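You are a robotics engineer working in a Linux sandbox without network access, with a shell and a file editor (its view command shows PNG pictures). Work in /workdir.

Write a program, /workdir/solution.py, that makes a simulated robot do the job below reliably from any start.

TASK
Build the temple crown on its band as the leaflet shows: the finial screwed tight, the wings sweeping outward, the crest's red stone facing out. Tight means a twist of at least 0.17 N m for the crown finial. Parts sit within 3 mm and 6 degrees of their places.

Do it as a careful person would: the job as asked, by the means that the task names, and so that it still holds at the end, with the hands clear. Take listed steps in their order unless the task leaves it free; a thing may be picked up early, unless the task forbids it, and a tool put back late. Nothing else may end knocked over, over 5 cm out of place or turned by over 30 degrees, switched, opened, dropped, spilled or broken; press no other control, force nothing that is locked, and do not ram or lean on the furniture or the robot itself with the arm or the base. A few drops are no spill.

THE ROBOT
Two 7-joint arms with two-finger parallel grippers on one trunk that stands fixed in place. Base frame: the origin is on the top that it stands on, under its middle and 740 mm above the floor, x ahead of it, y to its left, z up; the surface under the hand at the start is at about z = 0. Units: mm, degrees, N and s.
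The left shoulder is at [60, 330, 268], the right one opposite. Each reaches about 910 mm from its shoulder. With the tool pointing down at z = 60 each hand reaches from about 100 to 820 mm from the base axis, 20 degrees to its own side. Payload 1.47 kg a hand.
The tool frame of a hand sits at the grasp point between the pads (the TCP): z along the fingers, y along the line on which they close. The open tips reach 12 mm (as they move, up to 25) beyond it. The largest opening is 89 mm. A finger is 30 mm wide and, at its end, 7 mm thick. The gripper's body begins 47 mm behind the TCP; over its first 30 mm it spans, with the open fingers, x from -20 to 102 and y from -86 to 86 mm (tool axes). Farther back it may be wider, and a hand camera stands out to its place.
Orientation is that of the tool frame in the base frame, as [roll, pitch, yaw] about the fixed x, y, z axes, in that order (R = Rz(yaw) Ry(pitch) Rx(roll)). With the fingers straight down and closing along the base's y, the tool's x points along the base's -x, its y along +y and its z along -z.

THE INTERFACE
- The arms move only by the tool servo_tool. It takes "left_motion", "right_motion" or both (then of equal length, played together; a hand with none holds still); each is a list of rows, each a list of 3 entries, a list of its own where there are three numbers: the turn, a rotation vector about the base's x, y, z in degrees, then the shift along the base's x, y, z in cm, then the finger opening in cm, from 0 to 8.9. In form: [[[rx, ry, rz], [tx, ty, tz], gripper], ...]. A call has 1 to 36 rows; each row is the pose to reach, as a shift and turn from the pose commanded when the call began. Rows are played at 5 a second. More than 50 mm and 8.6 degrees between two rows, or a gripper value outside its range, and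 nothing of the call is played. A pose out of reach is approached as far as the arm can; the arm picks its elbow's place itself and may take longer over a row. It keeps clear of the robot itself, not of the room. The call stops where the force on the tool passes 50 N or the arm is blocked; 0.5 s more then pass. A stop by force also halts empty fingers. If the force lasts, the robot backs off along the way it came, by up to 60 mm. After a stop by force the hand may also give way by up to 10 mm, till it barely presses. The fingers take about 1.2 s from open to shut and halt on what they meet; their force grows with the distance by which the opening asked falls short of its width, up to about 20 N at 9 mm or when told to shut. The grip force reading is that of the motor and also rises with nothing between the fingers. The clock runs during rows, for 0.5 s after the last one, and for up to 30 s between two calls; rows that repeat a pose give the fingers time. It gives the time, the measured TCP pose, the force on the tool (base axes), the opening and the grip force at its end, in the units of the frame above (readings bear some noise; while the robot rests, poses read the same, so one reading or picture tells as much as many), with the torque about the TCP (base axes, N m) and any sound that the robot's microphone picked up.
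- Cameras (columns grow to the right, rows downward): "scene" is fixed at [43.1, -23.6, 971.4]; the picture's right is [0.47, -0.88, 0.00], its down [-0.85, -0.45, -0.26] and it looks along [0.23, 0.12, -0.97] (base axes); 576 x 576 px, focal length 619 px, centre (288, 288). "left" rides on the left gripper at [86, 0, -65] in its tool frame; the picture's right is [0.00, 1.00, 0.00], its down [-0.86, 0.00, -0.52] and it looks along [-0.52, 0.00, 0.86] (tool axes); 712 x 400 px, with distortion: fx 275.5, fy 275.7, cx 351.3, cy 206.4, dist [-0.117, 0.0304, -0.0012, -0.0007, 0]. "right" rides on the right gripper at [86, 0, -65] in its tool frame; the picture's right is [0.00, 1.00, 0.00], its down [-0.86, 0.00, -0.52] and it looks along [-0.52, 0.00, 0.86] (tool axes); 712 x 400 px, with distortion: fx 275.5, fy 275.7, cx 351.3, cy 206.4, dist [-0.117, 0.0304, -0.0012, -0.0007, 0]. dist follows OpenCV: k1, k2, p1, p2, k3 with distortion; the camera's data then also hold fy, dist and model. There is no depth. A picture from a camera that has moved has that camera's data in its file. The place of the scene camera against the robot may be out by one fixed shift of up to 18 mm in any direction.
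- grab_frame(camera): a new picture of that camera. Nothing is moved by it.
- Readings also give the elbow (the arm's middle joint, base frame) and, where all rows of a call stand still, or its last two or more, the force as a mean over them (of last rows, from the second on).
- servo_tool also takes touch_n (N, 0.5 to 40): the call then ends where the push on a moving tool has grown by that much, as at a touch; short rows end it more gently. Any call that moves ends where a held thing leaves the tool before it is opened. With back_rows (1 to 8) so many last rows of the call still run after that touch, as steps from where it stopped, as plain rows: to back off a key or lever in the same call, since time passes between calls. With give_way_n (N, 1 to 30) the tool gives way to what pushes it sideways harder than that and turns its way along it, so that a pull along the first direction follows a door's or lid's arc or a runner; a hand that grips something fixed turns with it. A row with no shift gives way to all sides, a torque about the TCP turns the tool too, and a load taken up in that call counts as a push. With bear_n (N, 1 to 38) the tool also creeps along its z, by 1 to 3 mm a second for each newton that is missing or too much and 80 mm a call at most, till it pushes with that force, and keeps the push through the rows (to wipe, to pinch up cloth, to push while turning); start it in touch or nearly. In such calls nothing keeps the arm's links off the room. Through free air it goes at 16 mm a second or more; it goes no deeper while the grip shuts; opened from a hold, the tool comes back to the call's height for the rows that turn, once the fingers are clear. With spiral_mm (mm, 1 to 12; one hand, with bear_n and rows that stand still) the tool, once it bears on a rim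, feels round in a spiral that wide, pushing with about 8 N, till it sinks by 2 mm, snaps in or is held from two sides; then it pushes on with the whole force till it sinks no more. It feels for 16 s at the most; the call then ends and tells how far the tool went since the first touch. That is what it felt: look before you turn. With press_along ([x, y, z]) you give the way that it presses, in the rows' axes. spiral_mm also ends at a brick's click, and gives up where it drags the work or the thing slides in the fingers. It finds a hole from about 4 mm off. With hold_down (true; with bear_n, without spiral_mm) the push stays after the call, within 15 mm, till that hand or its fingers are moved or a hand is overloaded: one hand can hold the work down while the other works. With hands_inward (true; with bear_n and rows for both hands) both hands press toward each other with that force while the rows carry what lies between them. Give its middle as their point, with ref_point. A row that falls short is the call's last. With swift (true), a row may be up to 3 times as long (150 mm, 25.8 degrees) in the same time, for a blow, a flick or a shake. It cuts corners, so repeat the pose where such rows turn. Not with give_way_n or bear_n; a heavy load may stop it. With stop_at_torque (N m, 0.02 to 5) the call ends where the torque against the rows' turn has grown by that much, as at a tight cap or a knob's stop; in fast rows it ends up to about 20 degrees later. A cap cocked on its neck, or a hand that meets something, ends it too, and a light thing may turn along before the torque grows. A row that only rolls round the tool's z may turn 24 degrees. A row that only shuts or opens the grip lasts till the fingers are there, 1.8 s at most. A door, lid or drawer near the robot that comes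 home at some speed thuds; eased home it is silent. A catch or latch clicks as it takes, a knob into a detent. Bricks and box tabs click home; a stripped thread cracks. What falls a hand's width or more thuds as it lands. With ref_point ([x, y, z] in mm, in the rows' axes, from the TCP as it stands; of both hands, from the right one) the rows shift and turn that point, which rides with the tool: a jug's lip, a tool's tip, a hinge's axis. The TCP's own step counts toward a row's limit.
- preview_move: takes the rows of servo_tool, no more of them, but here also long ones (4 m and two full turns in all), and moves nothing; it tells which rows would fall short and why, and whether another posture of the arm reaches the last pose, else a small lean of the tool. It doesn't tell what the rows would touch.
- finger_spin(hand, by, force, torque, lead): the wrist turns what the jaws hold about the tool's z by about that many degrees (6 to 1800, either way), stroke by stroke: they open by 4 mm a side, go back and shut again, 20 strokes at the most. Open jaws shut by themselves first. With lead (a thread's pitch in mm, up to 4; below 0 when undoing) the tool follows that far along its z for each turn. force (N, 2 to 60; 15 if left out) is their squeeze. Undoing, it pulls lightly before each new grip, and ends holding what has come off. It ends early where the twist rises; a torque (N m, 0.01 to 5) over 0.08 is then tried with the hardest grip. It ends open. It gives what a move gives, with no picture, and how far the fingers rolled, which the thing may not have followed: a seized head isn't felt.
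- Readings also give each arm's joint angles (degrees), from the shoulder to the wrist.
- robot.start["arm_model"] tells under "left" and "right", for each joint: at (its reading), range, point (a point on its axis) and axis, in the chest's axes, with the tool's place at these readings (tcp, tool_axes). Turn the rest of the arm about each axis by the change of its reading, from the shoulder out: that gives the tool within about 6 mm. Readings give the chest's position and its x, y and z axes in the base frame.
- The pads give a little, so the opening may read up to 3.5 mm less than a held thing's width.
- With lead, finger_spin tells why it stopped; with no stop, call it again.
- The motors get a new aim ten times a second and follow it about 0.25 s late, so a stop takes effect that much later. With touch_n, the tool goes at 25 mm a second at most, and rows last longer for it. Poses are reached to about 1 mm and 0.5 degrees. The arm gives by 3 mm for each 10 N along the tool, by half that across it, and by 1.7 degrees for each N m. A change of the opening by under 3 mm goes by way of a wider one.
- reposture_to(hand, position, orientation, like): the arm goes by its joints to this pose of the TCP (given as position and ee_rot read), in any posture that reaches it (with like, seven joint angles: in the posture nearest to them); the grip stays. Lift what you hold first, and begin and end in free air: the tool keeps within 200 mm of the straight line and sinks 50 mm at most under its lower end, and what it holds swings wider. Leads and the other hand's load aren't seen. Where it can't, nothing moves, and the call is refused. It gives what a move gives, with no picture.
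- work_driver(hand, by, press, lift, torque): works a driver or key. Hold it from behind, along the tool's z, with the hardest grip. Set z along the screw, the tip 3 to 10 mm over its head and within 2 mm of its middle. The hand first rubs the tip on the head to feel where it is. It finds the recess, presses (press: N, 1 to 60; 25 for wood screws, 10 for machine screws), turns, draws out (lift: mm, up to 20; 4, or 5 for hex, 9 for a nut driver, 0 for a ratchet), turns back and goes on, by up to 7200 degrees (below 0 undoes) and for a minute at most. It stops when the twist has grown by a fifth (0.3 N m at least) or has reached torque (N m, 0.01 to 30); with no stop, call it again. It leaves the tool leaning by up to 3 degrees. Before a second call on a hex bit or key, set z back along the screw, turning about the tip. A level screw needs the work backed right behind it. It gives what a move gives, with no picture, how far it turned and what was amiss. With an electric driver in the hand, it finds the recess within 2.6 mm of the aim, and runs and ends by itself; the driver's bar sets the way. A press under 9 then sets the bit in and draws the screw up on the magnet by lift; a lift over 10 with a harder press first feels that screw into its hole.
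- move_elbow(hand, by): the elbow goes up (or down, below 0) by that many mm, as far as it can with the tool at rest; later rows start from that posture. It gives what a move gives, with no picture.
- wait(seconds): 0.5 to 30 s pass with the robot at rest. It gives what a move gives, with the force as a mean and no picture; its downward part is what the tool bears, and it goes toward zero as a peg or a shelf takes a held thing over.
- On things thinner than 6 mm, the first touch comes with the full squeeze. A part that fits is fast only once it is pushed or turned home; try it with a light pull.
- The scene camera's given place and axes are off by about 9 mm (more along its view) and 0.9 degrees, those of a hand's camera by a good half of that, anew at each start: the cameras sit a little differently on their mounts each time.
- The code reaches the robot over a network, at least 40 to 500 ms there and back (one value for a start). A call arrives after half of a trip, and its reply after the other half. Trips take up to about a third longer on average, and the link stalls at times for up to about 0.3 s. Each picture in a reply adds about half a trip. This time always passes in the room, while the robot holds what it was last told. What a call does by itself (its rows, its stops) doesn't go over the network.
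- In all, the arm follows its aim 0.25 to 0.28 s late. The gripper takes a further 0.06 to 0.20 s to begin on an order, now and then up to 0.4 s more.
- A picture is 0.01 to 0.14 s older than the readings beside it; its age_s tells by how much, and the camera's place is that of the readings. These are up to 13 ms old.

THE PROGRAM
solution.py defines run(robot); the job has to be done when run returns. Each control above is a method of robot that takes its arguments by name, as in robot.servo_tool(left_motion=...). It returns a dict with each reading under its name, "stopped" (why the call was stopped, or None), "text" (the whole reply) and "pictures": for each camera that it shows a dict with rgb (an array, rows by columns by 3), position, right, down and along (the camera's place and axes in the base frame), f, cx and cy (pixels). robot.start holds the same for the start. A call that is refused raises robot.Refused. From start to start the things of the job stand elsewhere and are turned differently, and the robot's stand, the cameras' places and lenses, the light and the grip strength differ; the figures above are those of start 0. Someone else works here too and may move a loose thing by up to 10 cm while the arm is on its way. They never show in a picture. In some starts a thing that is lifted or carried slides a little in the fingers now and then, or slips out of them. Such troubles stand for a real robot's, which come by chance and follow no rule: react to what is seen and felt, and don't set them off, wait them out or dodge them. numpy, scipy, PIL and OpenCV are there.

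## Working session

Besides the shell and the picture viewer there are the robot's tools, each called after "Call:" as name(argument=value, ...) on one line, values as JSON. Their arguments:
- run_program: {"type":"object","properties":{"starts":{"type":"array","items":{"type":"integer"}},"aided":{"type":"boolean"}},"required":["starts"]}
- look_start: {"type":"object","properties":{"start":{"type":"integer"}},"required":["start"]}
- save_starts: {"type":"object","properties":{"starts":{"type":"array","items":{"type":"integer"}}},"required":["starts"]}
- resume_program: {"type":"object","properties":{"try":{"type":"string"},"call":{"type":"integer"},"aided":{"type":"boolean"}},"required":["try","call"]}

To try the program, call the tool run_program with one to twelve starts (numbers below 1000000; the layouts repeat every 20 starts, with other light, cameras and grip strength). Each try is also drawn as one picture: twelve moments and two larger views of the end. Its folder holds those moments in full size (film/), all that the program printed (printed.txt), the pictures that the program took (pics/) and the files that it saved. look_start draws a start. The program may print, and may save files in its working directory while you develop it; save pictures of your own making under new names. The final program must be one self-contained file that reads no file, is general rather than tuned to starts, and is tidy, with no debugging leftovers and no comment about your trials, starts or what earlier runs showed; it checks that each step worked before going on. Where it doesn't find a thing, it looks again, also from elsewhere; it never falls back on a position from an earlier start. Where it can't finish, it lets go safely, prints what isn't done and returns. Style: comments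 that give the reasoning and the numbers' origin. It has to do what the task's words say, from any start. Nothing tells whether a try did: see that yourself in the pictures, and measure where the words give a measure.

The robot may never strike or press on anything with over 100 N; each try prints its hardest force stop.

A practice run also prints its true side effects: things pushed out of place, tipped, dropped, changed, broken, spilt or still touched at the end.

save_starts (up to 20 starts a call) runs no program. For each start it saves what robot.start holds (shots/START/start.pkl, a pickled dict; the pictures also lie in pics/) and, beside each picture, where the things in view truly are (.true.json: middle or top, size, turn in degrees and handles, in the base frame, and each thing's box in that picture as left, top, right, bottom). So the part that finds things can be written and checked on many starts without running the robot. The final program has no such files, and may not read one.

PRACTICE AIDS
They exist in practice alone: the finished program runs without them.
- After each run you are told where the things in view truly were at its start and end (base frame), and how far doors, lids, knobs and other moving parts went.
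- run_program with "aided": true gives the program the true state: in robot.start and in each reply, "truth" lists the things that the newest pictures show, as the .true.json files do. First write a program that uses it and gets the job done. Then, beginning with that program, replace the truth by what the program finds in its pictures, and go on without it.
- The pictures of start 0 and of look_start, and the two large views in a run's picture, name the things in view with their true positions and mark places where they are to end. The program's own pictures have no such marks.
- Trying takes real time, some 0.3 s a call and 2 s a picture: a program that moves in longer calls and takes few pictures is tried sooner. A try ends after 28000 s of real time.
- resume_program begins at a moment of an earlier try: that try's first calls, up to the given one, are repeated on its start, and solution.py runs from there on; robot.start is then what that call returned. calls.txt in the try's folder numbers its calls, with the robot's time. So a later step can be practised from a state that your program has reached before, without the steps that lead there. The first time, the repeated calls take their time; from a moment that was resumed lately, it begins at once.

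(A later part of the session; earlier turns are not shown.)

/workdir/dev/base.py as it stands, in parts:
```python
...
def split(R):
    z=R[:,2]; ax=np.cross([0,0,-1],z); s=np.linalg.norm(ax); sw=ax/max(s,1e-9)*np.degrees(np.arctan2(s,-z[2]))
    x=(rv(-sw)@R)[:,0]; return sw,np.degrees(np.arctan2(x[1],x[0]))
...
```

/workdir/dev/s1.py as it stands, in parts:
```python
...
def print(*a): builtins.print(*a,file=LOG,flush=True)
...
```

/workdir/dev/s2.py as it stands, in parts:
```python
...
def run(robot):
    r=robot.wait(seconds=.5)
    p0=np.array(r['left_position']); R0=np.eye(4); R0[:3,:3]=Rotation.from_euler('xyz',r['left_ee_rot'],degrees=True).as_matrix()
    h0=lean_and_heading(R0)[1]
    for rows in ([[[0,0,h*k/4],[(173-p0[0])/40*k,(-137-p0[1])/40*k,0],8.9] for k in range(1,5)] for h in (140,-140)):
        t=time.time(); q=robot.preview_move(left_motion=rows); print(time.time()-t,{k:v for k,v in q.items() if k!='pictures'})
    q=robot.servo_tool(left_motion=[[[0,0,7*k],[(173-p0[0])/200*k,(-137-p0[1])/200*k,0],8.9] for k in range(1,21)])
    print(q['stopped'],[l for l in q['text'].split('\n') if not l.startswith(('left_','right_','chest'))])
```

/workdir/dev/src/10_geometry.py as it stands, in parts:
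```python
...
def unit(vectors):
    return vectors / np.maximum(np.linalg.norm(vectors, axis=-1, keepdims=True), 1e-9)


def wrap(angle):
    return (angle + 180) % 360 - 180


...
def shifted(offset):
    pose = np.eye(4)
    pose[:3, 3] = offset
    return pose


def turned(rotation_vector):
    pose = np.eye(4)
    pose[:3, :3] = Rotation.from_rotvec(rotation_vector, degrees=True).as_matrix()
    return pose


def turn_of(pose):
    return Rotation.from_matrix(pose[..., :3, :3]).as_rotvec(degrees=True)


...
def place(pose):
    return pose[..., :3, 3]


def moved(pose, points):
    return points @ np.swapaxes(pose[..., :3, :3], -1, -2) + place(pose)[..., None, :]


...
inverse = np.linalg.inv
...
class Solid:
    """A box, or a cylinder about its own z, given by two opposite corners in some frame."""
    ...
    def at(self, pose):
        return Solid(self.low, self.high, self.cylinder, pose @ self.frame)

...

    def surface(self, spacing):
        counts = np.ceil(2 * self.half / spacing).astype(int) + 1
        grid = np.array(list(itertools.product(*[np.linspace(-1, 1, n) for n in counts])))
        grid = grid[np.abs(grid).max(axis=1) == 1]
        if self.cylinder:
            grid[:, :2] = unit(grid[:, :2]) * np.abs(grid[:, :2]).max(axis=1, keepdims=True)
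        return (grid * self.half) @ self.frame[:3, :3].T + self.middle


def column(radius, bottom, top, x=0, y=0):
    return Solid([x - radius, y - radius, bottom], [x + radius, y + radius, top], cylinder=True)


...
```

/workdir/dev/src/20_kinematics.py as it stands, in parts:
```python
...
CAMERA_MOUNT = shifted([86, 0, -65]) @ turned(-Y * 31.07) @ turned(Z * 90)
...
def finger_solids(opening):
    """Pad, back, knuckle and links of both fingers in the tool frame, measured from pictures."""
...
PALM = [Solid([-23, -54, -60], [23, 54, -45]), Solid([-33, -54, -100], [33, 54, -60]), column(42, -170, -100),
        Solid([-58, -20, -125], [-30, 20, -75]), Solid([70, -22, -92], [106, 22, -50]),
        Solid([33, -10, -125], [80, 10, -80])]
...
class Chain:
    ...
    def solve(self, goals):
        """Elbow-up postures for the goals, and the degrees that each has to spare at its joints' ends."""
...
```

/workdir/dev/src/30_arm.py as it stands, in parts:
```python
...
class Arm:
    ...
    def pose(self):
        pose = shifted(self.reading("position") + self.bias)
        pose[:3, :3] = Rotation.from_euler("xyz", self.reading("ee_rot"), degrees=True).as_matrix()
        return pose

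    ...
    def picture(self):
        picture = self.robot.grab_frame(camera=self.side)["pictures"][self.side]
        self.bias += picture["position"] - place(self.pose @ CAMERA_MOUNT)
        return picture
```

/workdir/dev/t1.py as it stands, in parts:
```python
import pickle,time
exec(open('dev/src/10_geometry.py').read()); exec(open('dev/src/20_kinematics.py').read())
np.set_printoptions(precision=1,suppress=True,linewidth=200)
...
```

View /workdir/view/a.png

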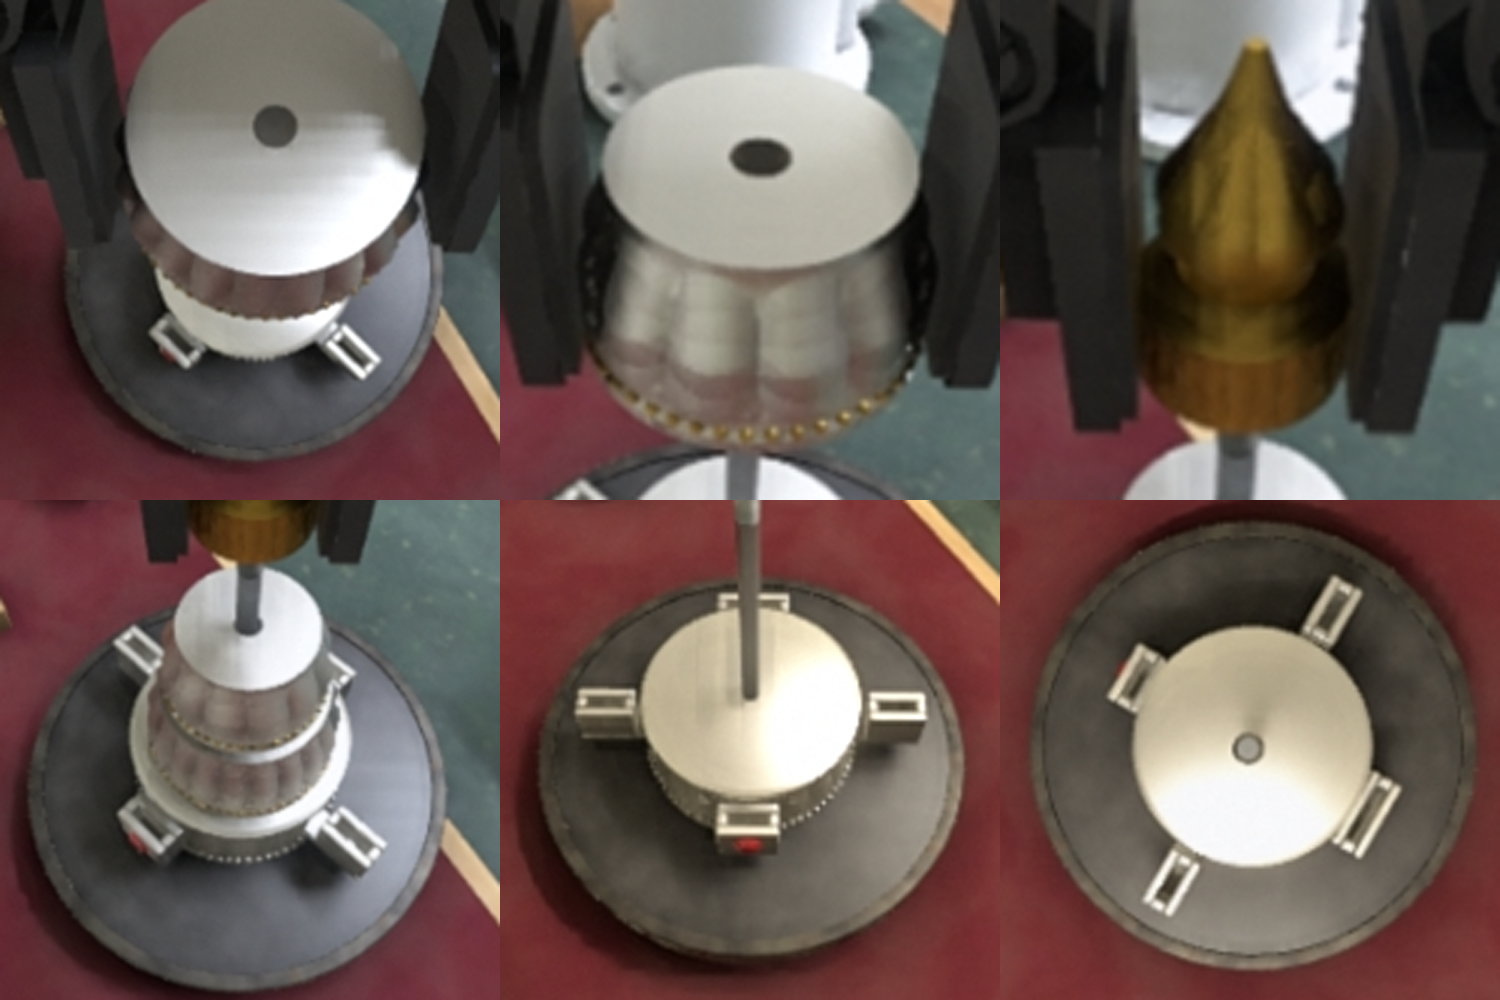

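```bash
cd /workdir/dev/src; python3 - <<'E'
s=open('10_geometry.py').read()
s=s.replace('''    def surface(self, spacing):''','''    def hides(self, points, eye, margin):
        """Whether the solid, grown by the margin, lies between the eye and each point."""
        half = np.maximum(self.half + margin, 0.1)
        origin, ray = (points - self.middle) @ self.frame[:3, :3], (eye - points) @ self.frame[:3, :3] + 1e-9
        middle, reach = -origin / ray, half / np.abs(ray)
        if self.cylinder:
            length = np.sum(ray[:, :2] ** 2, axis=1, keepdims=True)
            middle[:, :2] = -np.sum((origin * ray)[:, :2], axis=1, keepdims=True) / length
            room = half[0] ** 2 - np.sum((origin + middle * ray)[:, :2] ** 2, axis=1, keepdims=True)
            reach[:, :2] = np.sign(room) * np.sqrt(np.abs(room) / length)
        return np.maximum((middle - reach).max(axis=1), 0) < np.minimum((middle + reach).min(axis=1), 1)

    def surface(self, spacing):''')
open('10_geometry.py','w').write(s)
E
cat > 40_edges.py <<'E'

# --------------------------------------------------------------------------- shapes as a camera sees them

# A tone is a mix of red, green and blue that is higher inside an edge than outside it.
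BRIGHT = np.array([0.1, 0.7, 0.2])  # little red, so that the red felt counts as dark
GOLDEN = np.array([0.3, 0.8, -1.1])
GREY = np.array([-1.2, 0.8, 0.4])  # grey against the red felt
EITHER = np.zeros(3)  # any change of colour will do


def edge_samples(points, tangents, first, second, tone, sharp):
    """Rows of: point, tangent, normals of the two faces that meet there, tone, and whether it is a crease.

    A smooth edge shows only where it is the silhouette; a crease shows whenever its first face does.
    """
    columns = np.broadcast_arrays(points, unit(tangents), unit(first), unit(second), tone, np.full(3, float(sharp)))
    return np.concatenate(columns, axis=-1).reshape(-1, 18)[:, :16]


def line(a, b, first, second, tone, spacing=2.0):
    a, b = np.array(a, float), np.array(b, float)
    count = max(1, int(np.linalg.norm(b - a) / spacing))
    return edge_samples(a + np.outer((np.arange(count) + 0.5) / count, b - a), b - a, first, second, tone, True)


def rectangle(centre, half_x, half_y, tone, spacing=2.0):
    """The rim of a level face."""
    return np.vstack([line(centre + out * depth - along * (length - 1), centre + out * depth + along * (length - 1),
                           Z, out, tone, spacing)
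                      for out, depth, along, length in ((X, half_x, Y, half_y), (-X, half_x, Y, half_y),
                                                        (Y, half_y, X, half_x), (-Y, half_y, X, half_x))])


def spokes(count):
    angles = np.arange(count) * 2 * np.pi / count
    return np.stack([np.cos(angles), np.sin(angles), np.zeros(count)], axis=1)


def rim(radius, height, tone, up=1, side=(1, 0)):
    """The round edge of a level face that looks up (or down); side is the normal of the wall, (out, up)."""
    out = spokes(int(np.clip(radius * 3, 16, 100)))
    return edge_samples(out * radius + Z * height, np.cross(Z, out), Z * up, out * side[0] + Z * side[1], tone, True)


def wall(profile, tone):
    """The silhouette of a turned surface; the profile lists (radius, height) from the bottom upward."""
    profile, out, half_step = np.array(profile, float), spokes(60), np.tan(np.pi / 60)
    around, slopes = np.cross(Z, out), unit(np.diff(profile, axis=0))
    normals = [out * rise - Z * spread for spread, rise in slopes]
    samples = [edge_samples(out * radius + Z * height, around, below, above, tone, False)
               for (radius, height), below, above in zip(profile[1:], normals, normals[1:])
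               if np.cross(below[0], above[0])[1] < 0]  # a hollow is never a silhouette
    for low, high, (spread, rise), normal in zip(profile, profile[1:], slopes, normals):
        count = max(1, round(np.linalg.norm(high - low) / 2))
        skew = around * half_step * rise
        samples += [edge_samples(out * radius + Z * height, out * spread + Z * rise, normal + skew, normal - skew,
                                 tone, False)
                    for radius, height in low + np.outer((np.arange(count) + 0.5) / count, high - low)]
    return np.vstack(samples)


class Shape:
    """Edges for finding a thing in pictures, and solids that enclose it."""

    def __init__(self, name, edges, solids, self_hiding=False):
        self.name, self.edges, self.solids = name, np.vstack(edges), solids
        self.cores = solids if self_hiding else []

    def outline(self, eye):
        """The edges that show from the eye (in the shape's frame): points, tangents, outward directions, tones."""
        points, tangents, first, second, tones = (self.edges[:, k:k + 3] for k in range(0, 15, 3))
        sight = unit(eye - points)
        sees_first, sees_second = np.sum(first * sight, axis=1) > 0, np.sum(second * sight, axis=1) > 0
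        crease = sees_first & sees_second & (self.edges[:, 15] > 0)
        shown = np.flatnonzero((crease | (sees_first != sees_second))
                               & (np.abs(np.sum(tangents * sight, axis=1)) < 0.95))
        for core in self.cores:
            shown = shown[~core.hides(points[shown], eye, -0.6)]
        off_first = second - first * np.sum(first * second, axis=1, keepdims=True)
        outward = np.where(crease[:, None], off_first, first + second)[shown]
        across = unit(np.cross(tangents[shown], sight[shown]))
        return points[shown], tangents[shown], across * np.sign(np.sum(across * outward, axis=1))[:, None], tones[shown]


class Thing:
    """A shape at a pose. `doubt` is how far the pose may be off: mm along, then degrees about the axes of `axes`."""

    def __init__(self, shape, pose, doubt=(0,) * 6, axes=None):
        self.shape, self.pose, self.doubt = shape, pose, np.array(doubt, float)
        self.axes = shifted(place(pose)) if axes is None else axes
        self.support = 0.0  # the share of its edges that the last fit found in the pictures

    def solids(self):
        return [solid.at(self.pose) for solid in self.shape.solids]


class View:
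    """A picture from a hand camera."""

    def __init__(self, picture, arm, hiders):
        self.picture, self.arm, self.hiders = picture, arm, hiders
        self.given = shifted(picture["position"])
        self.given[:3, :3] = Rotation.from_matrix(
            np.array([picture["right"], picture["down"], picture["along"]]).T).as_matrix()
        self.rgb = cv2.GaussianBlur(picture["rgb"].astype(np.float32), (0, 0), 0.6)

    @property
    def camera(self):
        return self.given @ self.arm.mount_error

    def project(self, points):
        """Pixel positions, by OpenCV's lens model; points far outside the picture get one outside it."""
        camera, lens = self.camera, self.picture
        local = (points - place(camera)) @ camera[:3, :3]
        depth = np.maximum(local[..., 2], 1e-3)
        x, y = np.clip(local[..., 0] / depth, -2.5, 2.5), np.clip(local[..., 1] / depth, -2.5, 2.5)
        k1, k2, p1, p2, k3 = lens["dist"]
        r2 = x * x + y * y
        gain = 1 + r2 * (k1 + r2 * (k2 + r2 * k3))
        return np.stack([lens["f"] * (x * gain + 2 * p1 * x * y + p2 * (r2 + 2 * x * x)) + lens["cx"],
                         lens["fy"] * (y * gain + p1 * (r2 + 2 * y * y) + 2 * p2 * x * y) + lens["cy"]], axis=-1)

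    def shows(self, points, others=()):
        """Whether the points are in the picture with no finger or other solid in front of them."""
        pixels = self.project(points)
        shown = np.all((pixels > 6) & (pixels < np.array(self.rgb.shape[1::-1]) - 7), axis=-1)
        for solid in itertools.chain(self.hiders, others):
            shown[shown] = ~solid.hides(points[shown], place(self.camera), 1.0)
        return shown

    def colours(self, pixels):
        grid = pixels.reshape(len(pixels), -1, 2).astype(np.float32)
        found = cv2.remap(self.rgb, grid, None, cv2.INTER_LINEAR, borderMode=cv2.BORDER_REPLICATE)
        return found.reshape(pixels.shape[:-1] + (3,))


def edge_strength(inner, outer, tones):
    """The step of the tone from outside to inside, as a share of the brightness there."""
    step = inner - outer
    toned = np.where(np.any(tones != 0, axis=-1), np.sum(step * tones, axis=-1), np.linalg.norm(step, axis=-1) / 1.5)
    return toned, toned / ((inner + outer).mean(axis=-1) / 2 + 30)


def firmness(contrast):
    """0 for grain and soft shading, 1 for a clear edge."""
    return np.clip((contrast - 0.03) / 0.12, 0, 1)


def match_edges(thing, view, reach, others=()):
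    """Searches across each expected edge, up to `reach` pixels, for the real one.

    Returns the edge points, the pixels that the edge moves per mm of each, the pixels that it is off,
    and how firmly it was found.
    """
    points, tangents, outward, tones = thing.shape.outline(moved(inverse(thing.pose), place(view.camera))[0])
    points, rotation = moved(thing.pose, points), thing.pose[:3, :3]
    shown = view.shows(points, others)
    if not shown.any():
        return np.zeros((0, 3)), np.zeros((0, 3)), np.zeros(0), np.zeros(0)
    points, tangents, outward = points[shown], tangents[shown] @ rotation.T, outward[shown] @ rotation.T
    pixels = view.project(points)
    along = unit(view.project(points + tangents * 0.1) - pixels)
    normals = along[:, ::-1] * [1, -1]
    rates = np.sum((view.project(points + outward * 0.1) - pixels) * normals, axis=1, keepdims=True) / 0.1
    normals *= np.sign(rates)
    offsets = np.arange(-reach - 1.5, reach + 1.6, 0.5)
    profiles = np.mean([view.colours((pixels + along * side)[:, None] + normals[:, None] * offsets[:, None])
                        for side in (-1, 0, 1)], axis=0)
    step, contrast = edge_strength(profiles[:, :-4], profiles[:, 4:], tones[shown, None])
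    before, peak, after, offsets = step[:, :-2], step[:, 1:-1], step[:, 2:], offsets[3:-3]
    firm = firmness(contrast[:, 1:-1]) * (peak >= before) * (peak > after)
    best = np.arange(len(points)), np.argmax(firm * (np.abs(contrast[:, 1:-1]) ** 0.5)
                                             * np.exp(-(offsets / reach) ** 2), axis=1)
    fraction = (after[best] - before[best]) / np.maximum(2 * (2 * peak[best] - before[best] - after[best]), 1e-6)
    return points, outward * np.abs(rates), offsets[best[1]] + 0.5 * np.clip(fraction, -0.5, 0.5), firm[best]


MOUNT_DOUBT = np.array([8, 8, 8, 0.7, 0.7, 0.7])  # mm and degrees by which a camera may sit off its mount
EDGE_NOISE = 1.0  # pixels; more than the grain, since neighbouring samples err together


def nudged(pose, axes, change):
    return axes @ shifted(change[:3]) @ turned(change[3:]) @ inverse(axes) @ pose


def fit(things, views, reaches, calibrate=(), others=()):
    """Moves the things, and the mounts of the cameras named, until the shapes' edges lie on the pictures' edges.

    This is Gauss-Newton with the doubts as priors. The search narrows from one reach to the next.
    """
    doubt = np.concatenate([thing.doubt for thing in things] + [MOUNT_DOUBT for _ in calibrate])
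    origins = [thing.pose for thing in things] + [arm.mount_error for arm in calibrate]
    change = np.zeros(len(doubt))
    for reach in reaches:
        normal, pull = np.zeros((len(doubt),) * 2), np.zeros(len(doubt))
        for number, thing in enumerate(things):
            blockers = list(others) + [solid for other in things if other is not thing for solid in other.solids()]
            found = expected = 0
            for view in views:
                points, rates, offsets, firm = match_edges(thing, view, reach, blockers)
                found, expected = found + np.sum(firm * np.exp(-offsets ** 2)), expected + len(points)
                jacobian = np.zeros((len(points), len(doubt)))
                movers = [(number, thing.axes, 1)] + [(len(things) + k, view.camera, -1)
                                                      for k, arm in enumerate(calibrate) if arm is view.arm]
                for k, axes, sign in movers:
                    levers = np.radians(np.cross(points - place(axes), rates))
                    jacobian[:, 6 * k:6 * k + 6] = sign * np.hstack([rates @ axes[:3, :3], levers @ axes[:3, :3]])
                weights = firm / (1 + (offsets / (reach / 3)) ** 2) ** 2 / EDGE_NOISE ** 2
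                normal += jacobian.T @ (jacobian * weights[:, None])
                pull += jacobian.T @ (offsets * weights)
            thing.support = found / max(expected, 20)
        prior = 1 / np.maximum(doubt, 1e-4) ** 2
        change += np.linalg.solve(normal + np.diag(prior), pull - prior * change)
        for thing, origin, step in zip(things, origins, change.reshape(-1, 6)):
            thing.pose = nudged(origin, thing.axes, step)
        for arm, origin, step in zip(calibrate, origins[len(things):], change.reshape(-1, 6)[len(things):]):
            arm.mount_error = origin @ nudged(np.eye(4), np.eye(4), step)

E
cat > 50_shapes.py <<'E'

# --------------------------------------------------------------------------- the crown's parts
# All sizes were measured from calibrated hand camera pictures.

BOARD_TOP = 12
BOARD = Shape("board", [rectangle(Z * BOARD_TOP, 150, 310, -BRIGHT, 10), rectangle(Z * BOARD_TOP, 160, 320, BRIGHT, 10)], [])

# The band's frame: z up from the table, the crest's socket toward -y.
DISC_TOP, ROD_TOP, SOCKET_TOP, SOCKET_FLOOR = 66, 158, 61.5, 47
SOCKETS = [(0, 40.5, 12.5), (47.5, 0, 9.5), (-47.5, 0, 9.5), (0, -40.5, 9.5)]  # x, y, half the length
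BAND = Shape("band",
             [rim(35, DISC_TOP, BRIGHT), rim(75, 32, GREY), wall([(2.5, 75), (2.5, 140)], EITHER)]
             + [rectangle(np.array([x, y, SOCKET_TOP]), half, 5.25, BRIGHT) for x, y, half in SOCKETS]
             + [rectangle(np.array([x, y, SOCKET_TOP]), half - 3, 2.5, -BRIGHT) for x, y, half in SOCKETS],
             [column(75, BOARD_TOP, 32), column(35, 32, DISC_TOP), column(3, DISC_TOP, ROD_TOP)]
             + [Solid([x - half, y - 5.25, 44], [x + half, y + 5.25, SOCKET_TOP]) for x, y, half in SOCKETS],
             self_hiding=True)

E
cd /workdir; cat > dev/off.py <<'E'
# offline helpers
import pickle,glob,time,sys
for f in sorted(glob.glob('/workdir/dev/src/[1-7]*.py')): exec(compile(open(f).read(),f,'exec'))
np.set_printoptions(precision=2,suppress=True,linewidth=200)
class FA:
    def __init__(s,side): s.side=side; s.mount_error=np.eye(4)
def load(run):
    d=pickle.load(open(run+'/data.pkl','rb')); A={h:FA(h) for h in('left','right')}
    V=[View(p,A[p['side']],[s.at(p['tool']) for s in PALM[:2]+finger_solids(p['width'])]) for p in d['views']]
    T={}
    for t in d['truth']: T.setdefault(t['name'],[]).append(t)
    for n,t in d['start'].items():
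        if len(T.get(n,[]))<len(t): T[n]=t
    return V,A,T
def draw(v,things,box=None,sc=3,reach=2,others=(),size=None):
    im=cv2.resize(v.picture['rgb'],None,fx=sc,fy=sc,interpolation=cv2.INTER_CUBIC)
    for t in things:
        P,r,o,f=match_edges(t,v,reach,others)
        for u,oo,ff in zip(v.project(P),o,f):
            c=(0,255,0) if ff>.3 and abs(oo)<.7 else (255,255,0) if ff>.3 else (0,128,255)
            cv2.circle(im,tuple(((u+.5)*sc*16-8).astype(int)),14,c,-1,cv2.LINE_AA,4)
    if box is not None:
        c,half=box; u=v.project(np.array(c,float)); d=np.linalg.norm(c-place(v.camera)); h=int(half*275/d*sc)
        im=cv2.getRectSubPix(im,(2*h,2*h),tuple(((u+.5)*sc).astype(float)))
        im=cv2.resize(im,(size or 400,)*2,interpolation=cv2.INTER_AREA if 2*h>(size or 400) else cv2.INTER_CUBIC)
    return im[::-1,::-1]
def save(n,ims,cols):
    ims=list(ims)
    while len(ims)%cols: ims.append(ims[0]*0)
    cv2.imwrite(f'/workdir/view/{n}.png',np.vstack([np.hstack(ims[i:i+cols]) for i in range(0,len(ims),cols)])[:,:,::-1])
RUNS=[r for r in sorted(glob.glob('/workdir/runs/01[01]_start*')) if not r.endswith('t5')]
def cal(a): return np.r_[place(a.mount_error),turn_of(a.mount_error)]
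E
cat > dev/v1.py <<'E'
exec(open('/workdir/dev/off.py').read())
for run in RUNS:
    V,A,T=load(run); t=T['bedded crown band'][0]; b=T['red work board'][0]
    band=Thing(BAND,shifted([*t['centre'][:2],0])@turned(Z*t['yaw']),(3,3,0,0,0,3)); board=Thing(BOARD,shifted([*b['centre'][:2],0]),(3,3,0,0,0,1))
    t0=time.time(); fit([band,board],V,(12,10,8,6,4,3,2,2,1.5,1.5,1.5),list(A.values()))
    print(run[-10:],'%.1fs'%(time.time()-t0),place(band.pose)[:2]-t['centre'][:2],'%.2f'%wrap(turn_of(band.pose)[2]-t['yaw']),place(board.pose)[:2]-b['centre'][:2],'%.2f'%turn_of(board.pose)[2],'sup %.2f %.2f'%(band.support,board.support),cal(A['left']),cal(A['right']))
    if run==RUNS[0]: save('a',[draw(v,[band,board],(place(band.pose)+Z*60,100),sc=4,size=500) for v in V[2:8]],3)
E
python3 dev/v1.py
```

```text
010_start0 1.7s [-0.04  0.86] -0.01 [-0.17  1.57] 0.07 sup 0.70 0.79 [-3.71  0.04  7.6  -0.28  0.39 -0.34] [-2.55  3.08 -9.9   0.2   0.53  0.05]
10_start15 2.1s [-0.32 -0.4 ] -0.44 [-0.38 -0.88] 0.01 sup 0.63 0.80 [ 2.83  3.05  1.81  0.38 -0.26 -0.21] [-1.83 -4.01 -1.6  -0.19 -0.02  0.22]
10_start17 1.8s [ 0.01 -0.01] -0.43 [-0.07  0.55] 0.01 sup 0.68 0.81 [ 2.79  4.11  1.41  0.36  0.4  -0.23] [ 1.66  4.39  1.38 -0.08  0.25  0.03]
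010_start2 1.7s [-0.   -0.22] 0.26 [-0.35  0.1 ] 0.04 sup 0.65 0.81 [ 4.17  2.01 -3.45  0.44  0.07  0.23] [-0.3  -3.31 -3.83  0.39  0.28 -0.3 ]
011_start1 1.7s [-0.11 -0.3 ] -0.34 [-0.03 -0.61] -0.05 sup 0.73 0.80 [-1.54 -0.4  -7.56  0.26  0.38 -0.02] [ 0.62 -0.67 -8.44  0.24  0.07 -0.29]
11_start10 2.2s [-0.7   0.14] 0.33 [-0.78  0.38] -0.06 sup 0.72 0.85 [-4.13 -0.42 -6.94 -0.06  0.11 -0.16] [-2.02 -0.64 -3.79 -0.01 -0.06 -0.01]
11_start11 1.8s [-0.53  0.44] -0.25 [-0.53  0.51] -0.02 sup 0.66 0.78 [ 5.04  1.28  2.28 -0.34  0.15 -0.53] [-1.28  0.41 -2.71 -0.31 -0.9   0.51]
11_start12 1.9s [ 0.51 -0.01] 0.09 [0.6  0.02] -0.04 sup 0.66 0.87 [ 2.04  8.58 -2.14 -0.33 -0.11  0.09] [  5.59  -0.55 -11.44   0.2    0.23  -0.32]
11_start14 2.1s [ 0.28 -0.33] -0.14 [ 0.43 -0.46] 0.02 sup 0.64 0.85 [ 0.61  4.27 17.16  0.24  0.04 -0.19] [ 2.69  1.49 16.    0.2  -0.42  0.01]
11_start18 2.2s [-0.2  -0.26] 0.19 [-0.5  -0.07] -0.00 sup 0.67 0.84 [-2.87  5.01  7.14  0.37  0.27  0.  ] [-1.15  4.84  4.68 -0.19 -0.25  0.55]
11_start19 1.9s [ 0.1  -0.18] 0.04 [-0.07  0.04] -0.03 sup 0.68 0.84 [ 4.41  3.13  9.66  0.51 -0.06 -0.12] [-7.49  2.72  3.31 -0.06 -0.09  0.32]
011_start6 2.0s [-0.08 -0.39] 0.26 [-0.03 -0.59] -0.05 sup 0.72 0.83 [-2.55 -5.97 -3.95 -0.12  0.03  0.11] [-5.26 -4.64 -8.58 -0.45  0.13 -0.03]
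011_start8 1.7s [-0.36 -0.22] -0.06 [-0.54 -0.3 ] -0.03 sup 0.67 0.83 [ -5.58  -1.32 -10.15   0.44   0.62  -0.61] [  2.13   2.38 -10.33  -0.23  -0.21  -0.16]
```

View /workdir/view/a.png

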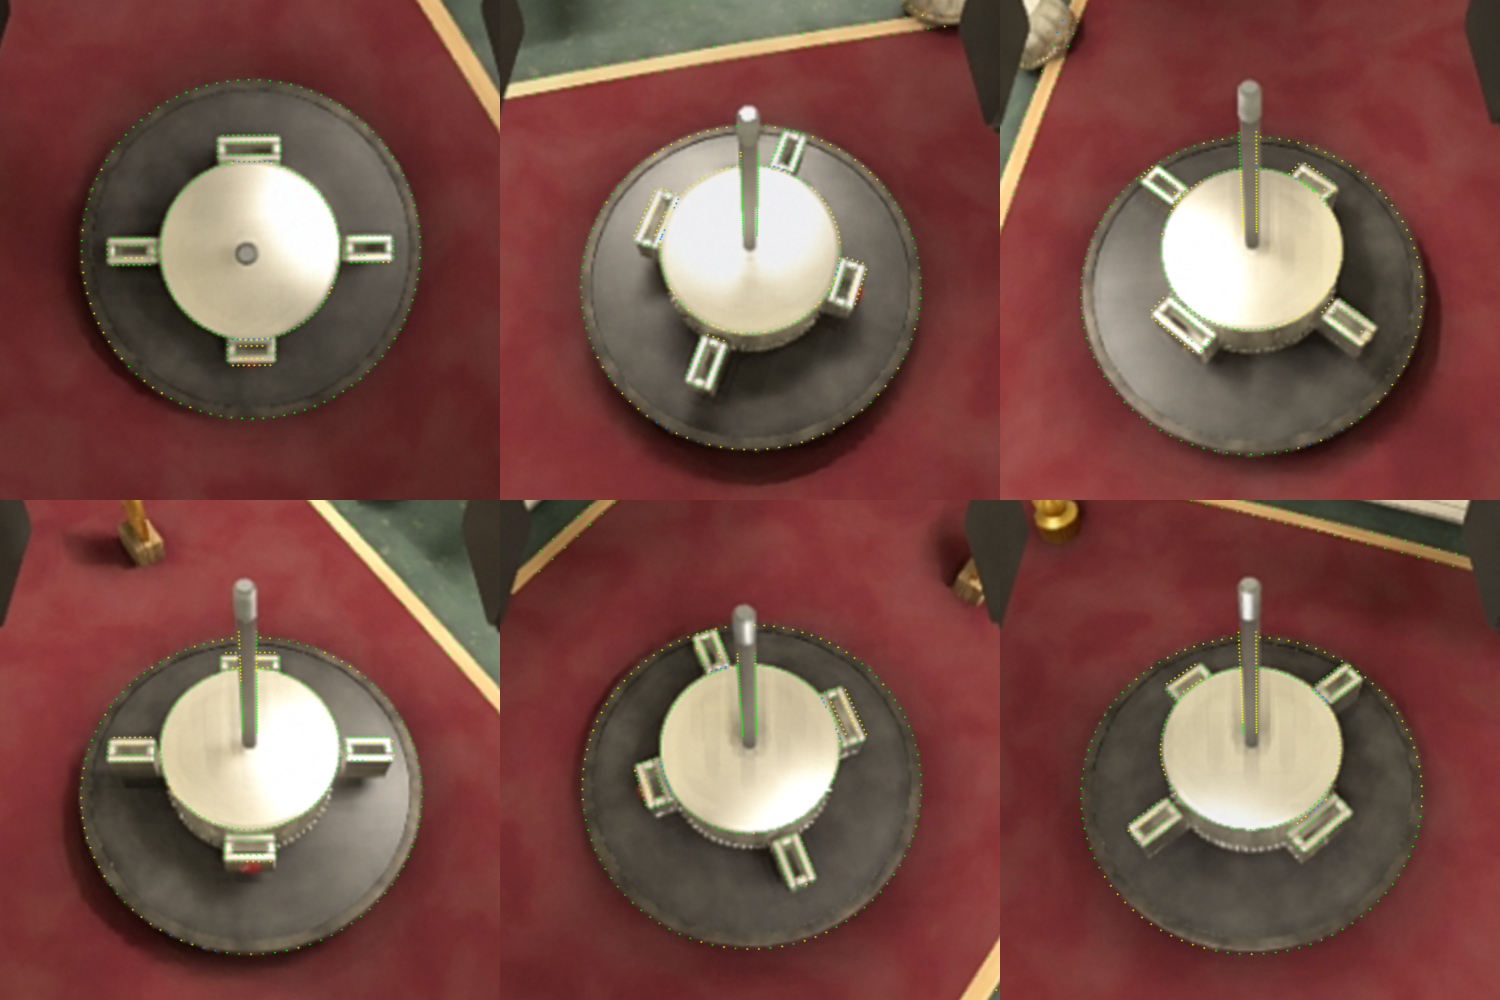

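```bash
cd /workdir; cat > dev/v2.py <<'E'
exec(open('/workdir/dev/off.py').read())
D=dict(disc_r=35,disc_z=66,bed_r=75,bed_z=32,rod_r=2.5,sock_z=61.5,fan_y=40.5,crest_y=40.5,wing_x=47.5,fan_l=12.5,crest_l=9.5,wing_l=9.5,sock_w=5.25,sfan_l=9.5,screst_l=6.5,swing_l=6.5,slot_w=2.5,slot_z=61.5,in_x=150,in_y=310,out_x=160,out_y=320,in_z=12,out_z=12)
def groups(D):
    g={}
    g['disc']=(0,[rim(D['disc_r'],D['disc_z'],BRIGHT)],{'disc_r':'rad','disc_z':Z})
    g['bed']=(0,[rim(D['bed_r'],D['bed_z'],GREY)],{'bed_r':'rad','bed_z':Z})
    g['rod']=(0,[wall([(D['rod_r'],75),(D['rod_r'],140)],EITHER)],{'rod_r':'rad'})
    for n,k,dirn in(('fan','fan_y',Y),('crest','crest_y',-Y),('wing','wing_x',X),('wing','wing_x',-X)):
        for pre,w,z,tone in(('','sock_w','sock_z',BRIGHT),('s','slot_w','slot_z',-BRIGHT)):
            c=dirn*D[k]+Z*D[z]; hl,hw=D[pre+n+'_l'],D[w]
            for out,dep,al,ln,key in((X,hl,Y,hw,pre+n+'_l'),(-X,hl,Y,hw,pre+n+'_l'),(Y,hw,X,hl,w),(-Y,hw,X,hl,w)):
                if not pre and out@dirn<-.5: continue
                g[pre+n+str(dirn)+str(out)]=(0,[line(c+out*dep-al*(ln-1),c+out*dep+al*(ln-1),Z,out,tone)],{key:out,z:Z,k:dirn})
    for pre,tone in(('in',-BRIGHT),('out',BRIGHT)):
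        for out,key,al,k2 in((X,'_x',Y,'_y'),(-X,'_x',Y,'_y'),(Y,'_y',X,'_x'),(-Y,'_y',X,'_x')):
            c=out*D[pre+key]+Z*D[pre+'_z']; ln=D[pre+k2]-1
            g[pre+str(out)]=(1,[line(c-al*ln,c+al*ln,Z,out,tone,10)],{pre+key:out,pre+'_z':Z})
    return g
S=[]
mode=sys.argv[1]
for run in RUNS:
    V,A,T=load(run); t=T['bedded crown band'][0]; b=T['red work board'][0]
    if mode=='read':
        for v in V: v.given=shifted(-v.picture['bias'])@v.picture['tool']@CAMERA_MOUNT
    band=Thing(BAND,shifted([*t['centre'][:2],0])@turned(Z*t['yaw']),(3,3,0,0,0,3)); board=Thing(BOARD,shifted([*b['centre'][:2],0]),(3,3,0,0,0,1))
    fit([band,board],V,(12,8,5,3,2,1.5),list(A.values())); S.append((V,A,[band,board],t))
keys=list(D)+['f','k1']; nk=len(keys)
for it in range(4):
    G=groups(D); N=np.zeros((nk,nk)); p=np.zeros(nk); back=[]; st={}; vm=[]
    for V,A,th,t in S:
        n=np.zeros((24+nk,24+nk)); q=np.zeros(24+nk)
        for v in V:
            nv=np.zeros((3,3)); qv=np.zeros(3)
            for name,(ti,ed,par) in G.items():
                sh=Shape('',ed,BAND.solids if ti==0 else [],ti==0); T0=th[ti].pose
                P,r,o,f=match_edges(Thing(sh,T0),v,1.5,th[0].solids() if ti else [])
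                if not len(P): continue
                J=np.zeros((len(P),24+nk)); k=2+(v.arm.side=='right')
                for kk,ax,sg in((ti,th[ti].axes,1),(k,v.camera,-1)):
                    J[:,6*kk:6*kk+6]=sg*np.hstack([r@ax[:3,:3],np.radians(np.cross(P-place(ax),r))@ax[:3,:3]])
                for key,dv in par.items():
                    d=unit((P-place(T0))*[1,1,0]) if isinstance(dv,str) else T0[:3,:3]@dv
                    J[:,24+keys.index(key)]=np.sum(r*d,axis=1)
                loc=(P-place(v.camera))@v.camera[:3,:3]; rl=r@v.camera[:3,:3]; rad=np.sum(loc[:,:2]*rl[:,:2],1)
                J[:,-2]=rad*.01; J[:,-1]=rad*.01*np.sum(loc[:,:2]**2,1)/loc[:,2]**2
                w=f/(1+(o/.7)**2)**2; n+=J.T@(J*w[:,None]); q+=J.T@(o*w)
                nv+=r.T@(r*w[:,None]); qv+=r.T@(o*w)
                st.setdefault(name.split('[')[0],[]).append(np.c_[o,f])
            vm.append(np.linalg.solve(nv+np.eye(3)*.1,qv))
        n[:24,:24]+=np.diag(1/np.maximum(np.r_[th[0].doubt,th[1].doubt,MOUNT_DOUBT,MOUNT_DOUBT],1e-4)**2)
        Ai=np.linalg.inv(n[:24,:24]); N+=n[24:,24:]-n[24:,:24]@Ai@n[:24,24:]; p+=q[24:]-n[24:,:24]@Ai@q[:24]; back.append((Ai,n[:24,24:],q[:24]))
    pr=np.ones(nk)*.1; pr[keys.index('in_z')]=float(sys.argv[2])
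    free=np.linalg.solve(N+np.diag(pr),p); pr[-2:]=1e9
    d=np.linalg.solve(N+np.diag(pr),p)
    for k,x in zip(list(D),d): D[k]+=x
    for (V,A,th,t),(Ai,B,q) in zip(S,back):
        c=(Ai@(q-B@d)).reshape(4,6)
        for i in(0,1): th[i].pose=nudged(th[i].pose,th[i].axes,c[i])
        for i,h in((2,'left'),(3,'right')): A[h].mount_error=A[h].mount_error@nudged(np.eye(4),np.eye(4),c[i])
print({k:round(float(v),2) for k,v in D.items()}); print('f,k1 % if free',free[-2:],'per view shift sd',np.std(vm,0))
print({k:'%.2f/%.2f'%(1.48*np.median(abs(a[a[:,1]>.3,0])),np.mean(a[:,1]>.3)) for k,a in((k,np.vstack(a)) for k,a in st.items())})
print(np.array([np.r_[place(th[0].pose)[:2]-t['centre'][:2]] for V,A,th,t in S]).T)
E
python3 dev/v2.py pic 1e6 & python3 dev/v2.py read 1e6 > /tmp/o2; wait; cat /tmp/o2
```

```text
{'disc_r': 35.09, 'disc_z': 64.94, 'bed_r': 75.1, 'bed_z': 32.65, 'rod_r': 2.6, 'sock_z': 59.66, 'fan_y': 39.98, 'crest_y': 40.02, 'wing_x': 47.46, 'fan_l': 12.4, 'crest_l': 9.36, 'wing_l': 9.39, 'sock_w': 5.23, 'sfan_l': 9.51, 'screst_l': 6.49, 'swing_l': 6.46, 'slot_w': 2.35, 'slot_z': 60.33, 'in_x': 149.81, 'in_y': 309.86, 'out_x': 159.76, 'out_y': 319.72, 'in_z': 12.0, 'out_z': 11.11}
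f,k1 % if free [-0.04  0.02] per view shift sd [0.22 0.25 0.26]
{'disc': '0.43/0.94', 'bed': '0.41/0.78', 'rod': '0.45/0.96', 'fan': '0.38/0.95', 'crest': '0.44/0.95', 'wing': '0.39/0.96', 'in': '0.28/0.92', 'out': '0.28/0.92'}
[[-0.02 -0.37  0.1  -0.04 -0.08 -0.61 -0.47  0.62  0.42 -0.12  0.17  0.05 -0.58]
 [ 0.9  -0.43  0.03 -0.22 -0.33  0.13  0.4   0.19 -0.34 -0.23 -0.09 -0.39 -0.08]]
{'disc_r': 35.11, 'disc_z': 64.94, 'bed_r': 75.07, 'bed_z': 32.8, 'rod_r': 2.62, 'sock_z': 59.64, 'fan_y': 39.97, 'crest_y': 40.0, 'wing_x': 47.47, 'fan_l': 12.36, 'crest_l': 9.34, 'wing_l': 9.38, 'sock_w': 5.25, 'sfan_l': 9.51, 'screst_l': 6.5, 'swing_l': 6.48, 'slot_w': 2.33, 'slot_z': 60.24, 'in_x': 149.87, 'in_y': 309.94, 'out_x': 159.79, 'out_y': 319.7, 'in_z': 12.0, 'out_z': 11.19}
f,k1 % if free [0.01 0.03] per view shift sd [0.15 0.21 0.2 ]
{'disc': '0.31/0.95', 'bed': '0.30/0.79', 'rod': '0.32/0.97', 'fan': '0.31/0.98', 'crest': '0.33/0.97', 'wing': '0.27/0.98', 'in': '0.24/0.94', 'out': '0.26/0.93'}
[[ 0.08  0.05  0.03  0.01 -0.01  0.01 -0.03  0.02 -0.01 -0.03  0.03  0.02  0.09]
 [-0.06  0.14 -0.05  0.    0.04  0.12  0.06 -0.04  0.09  0.19 -0.02 -0.02  0.05]]
```

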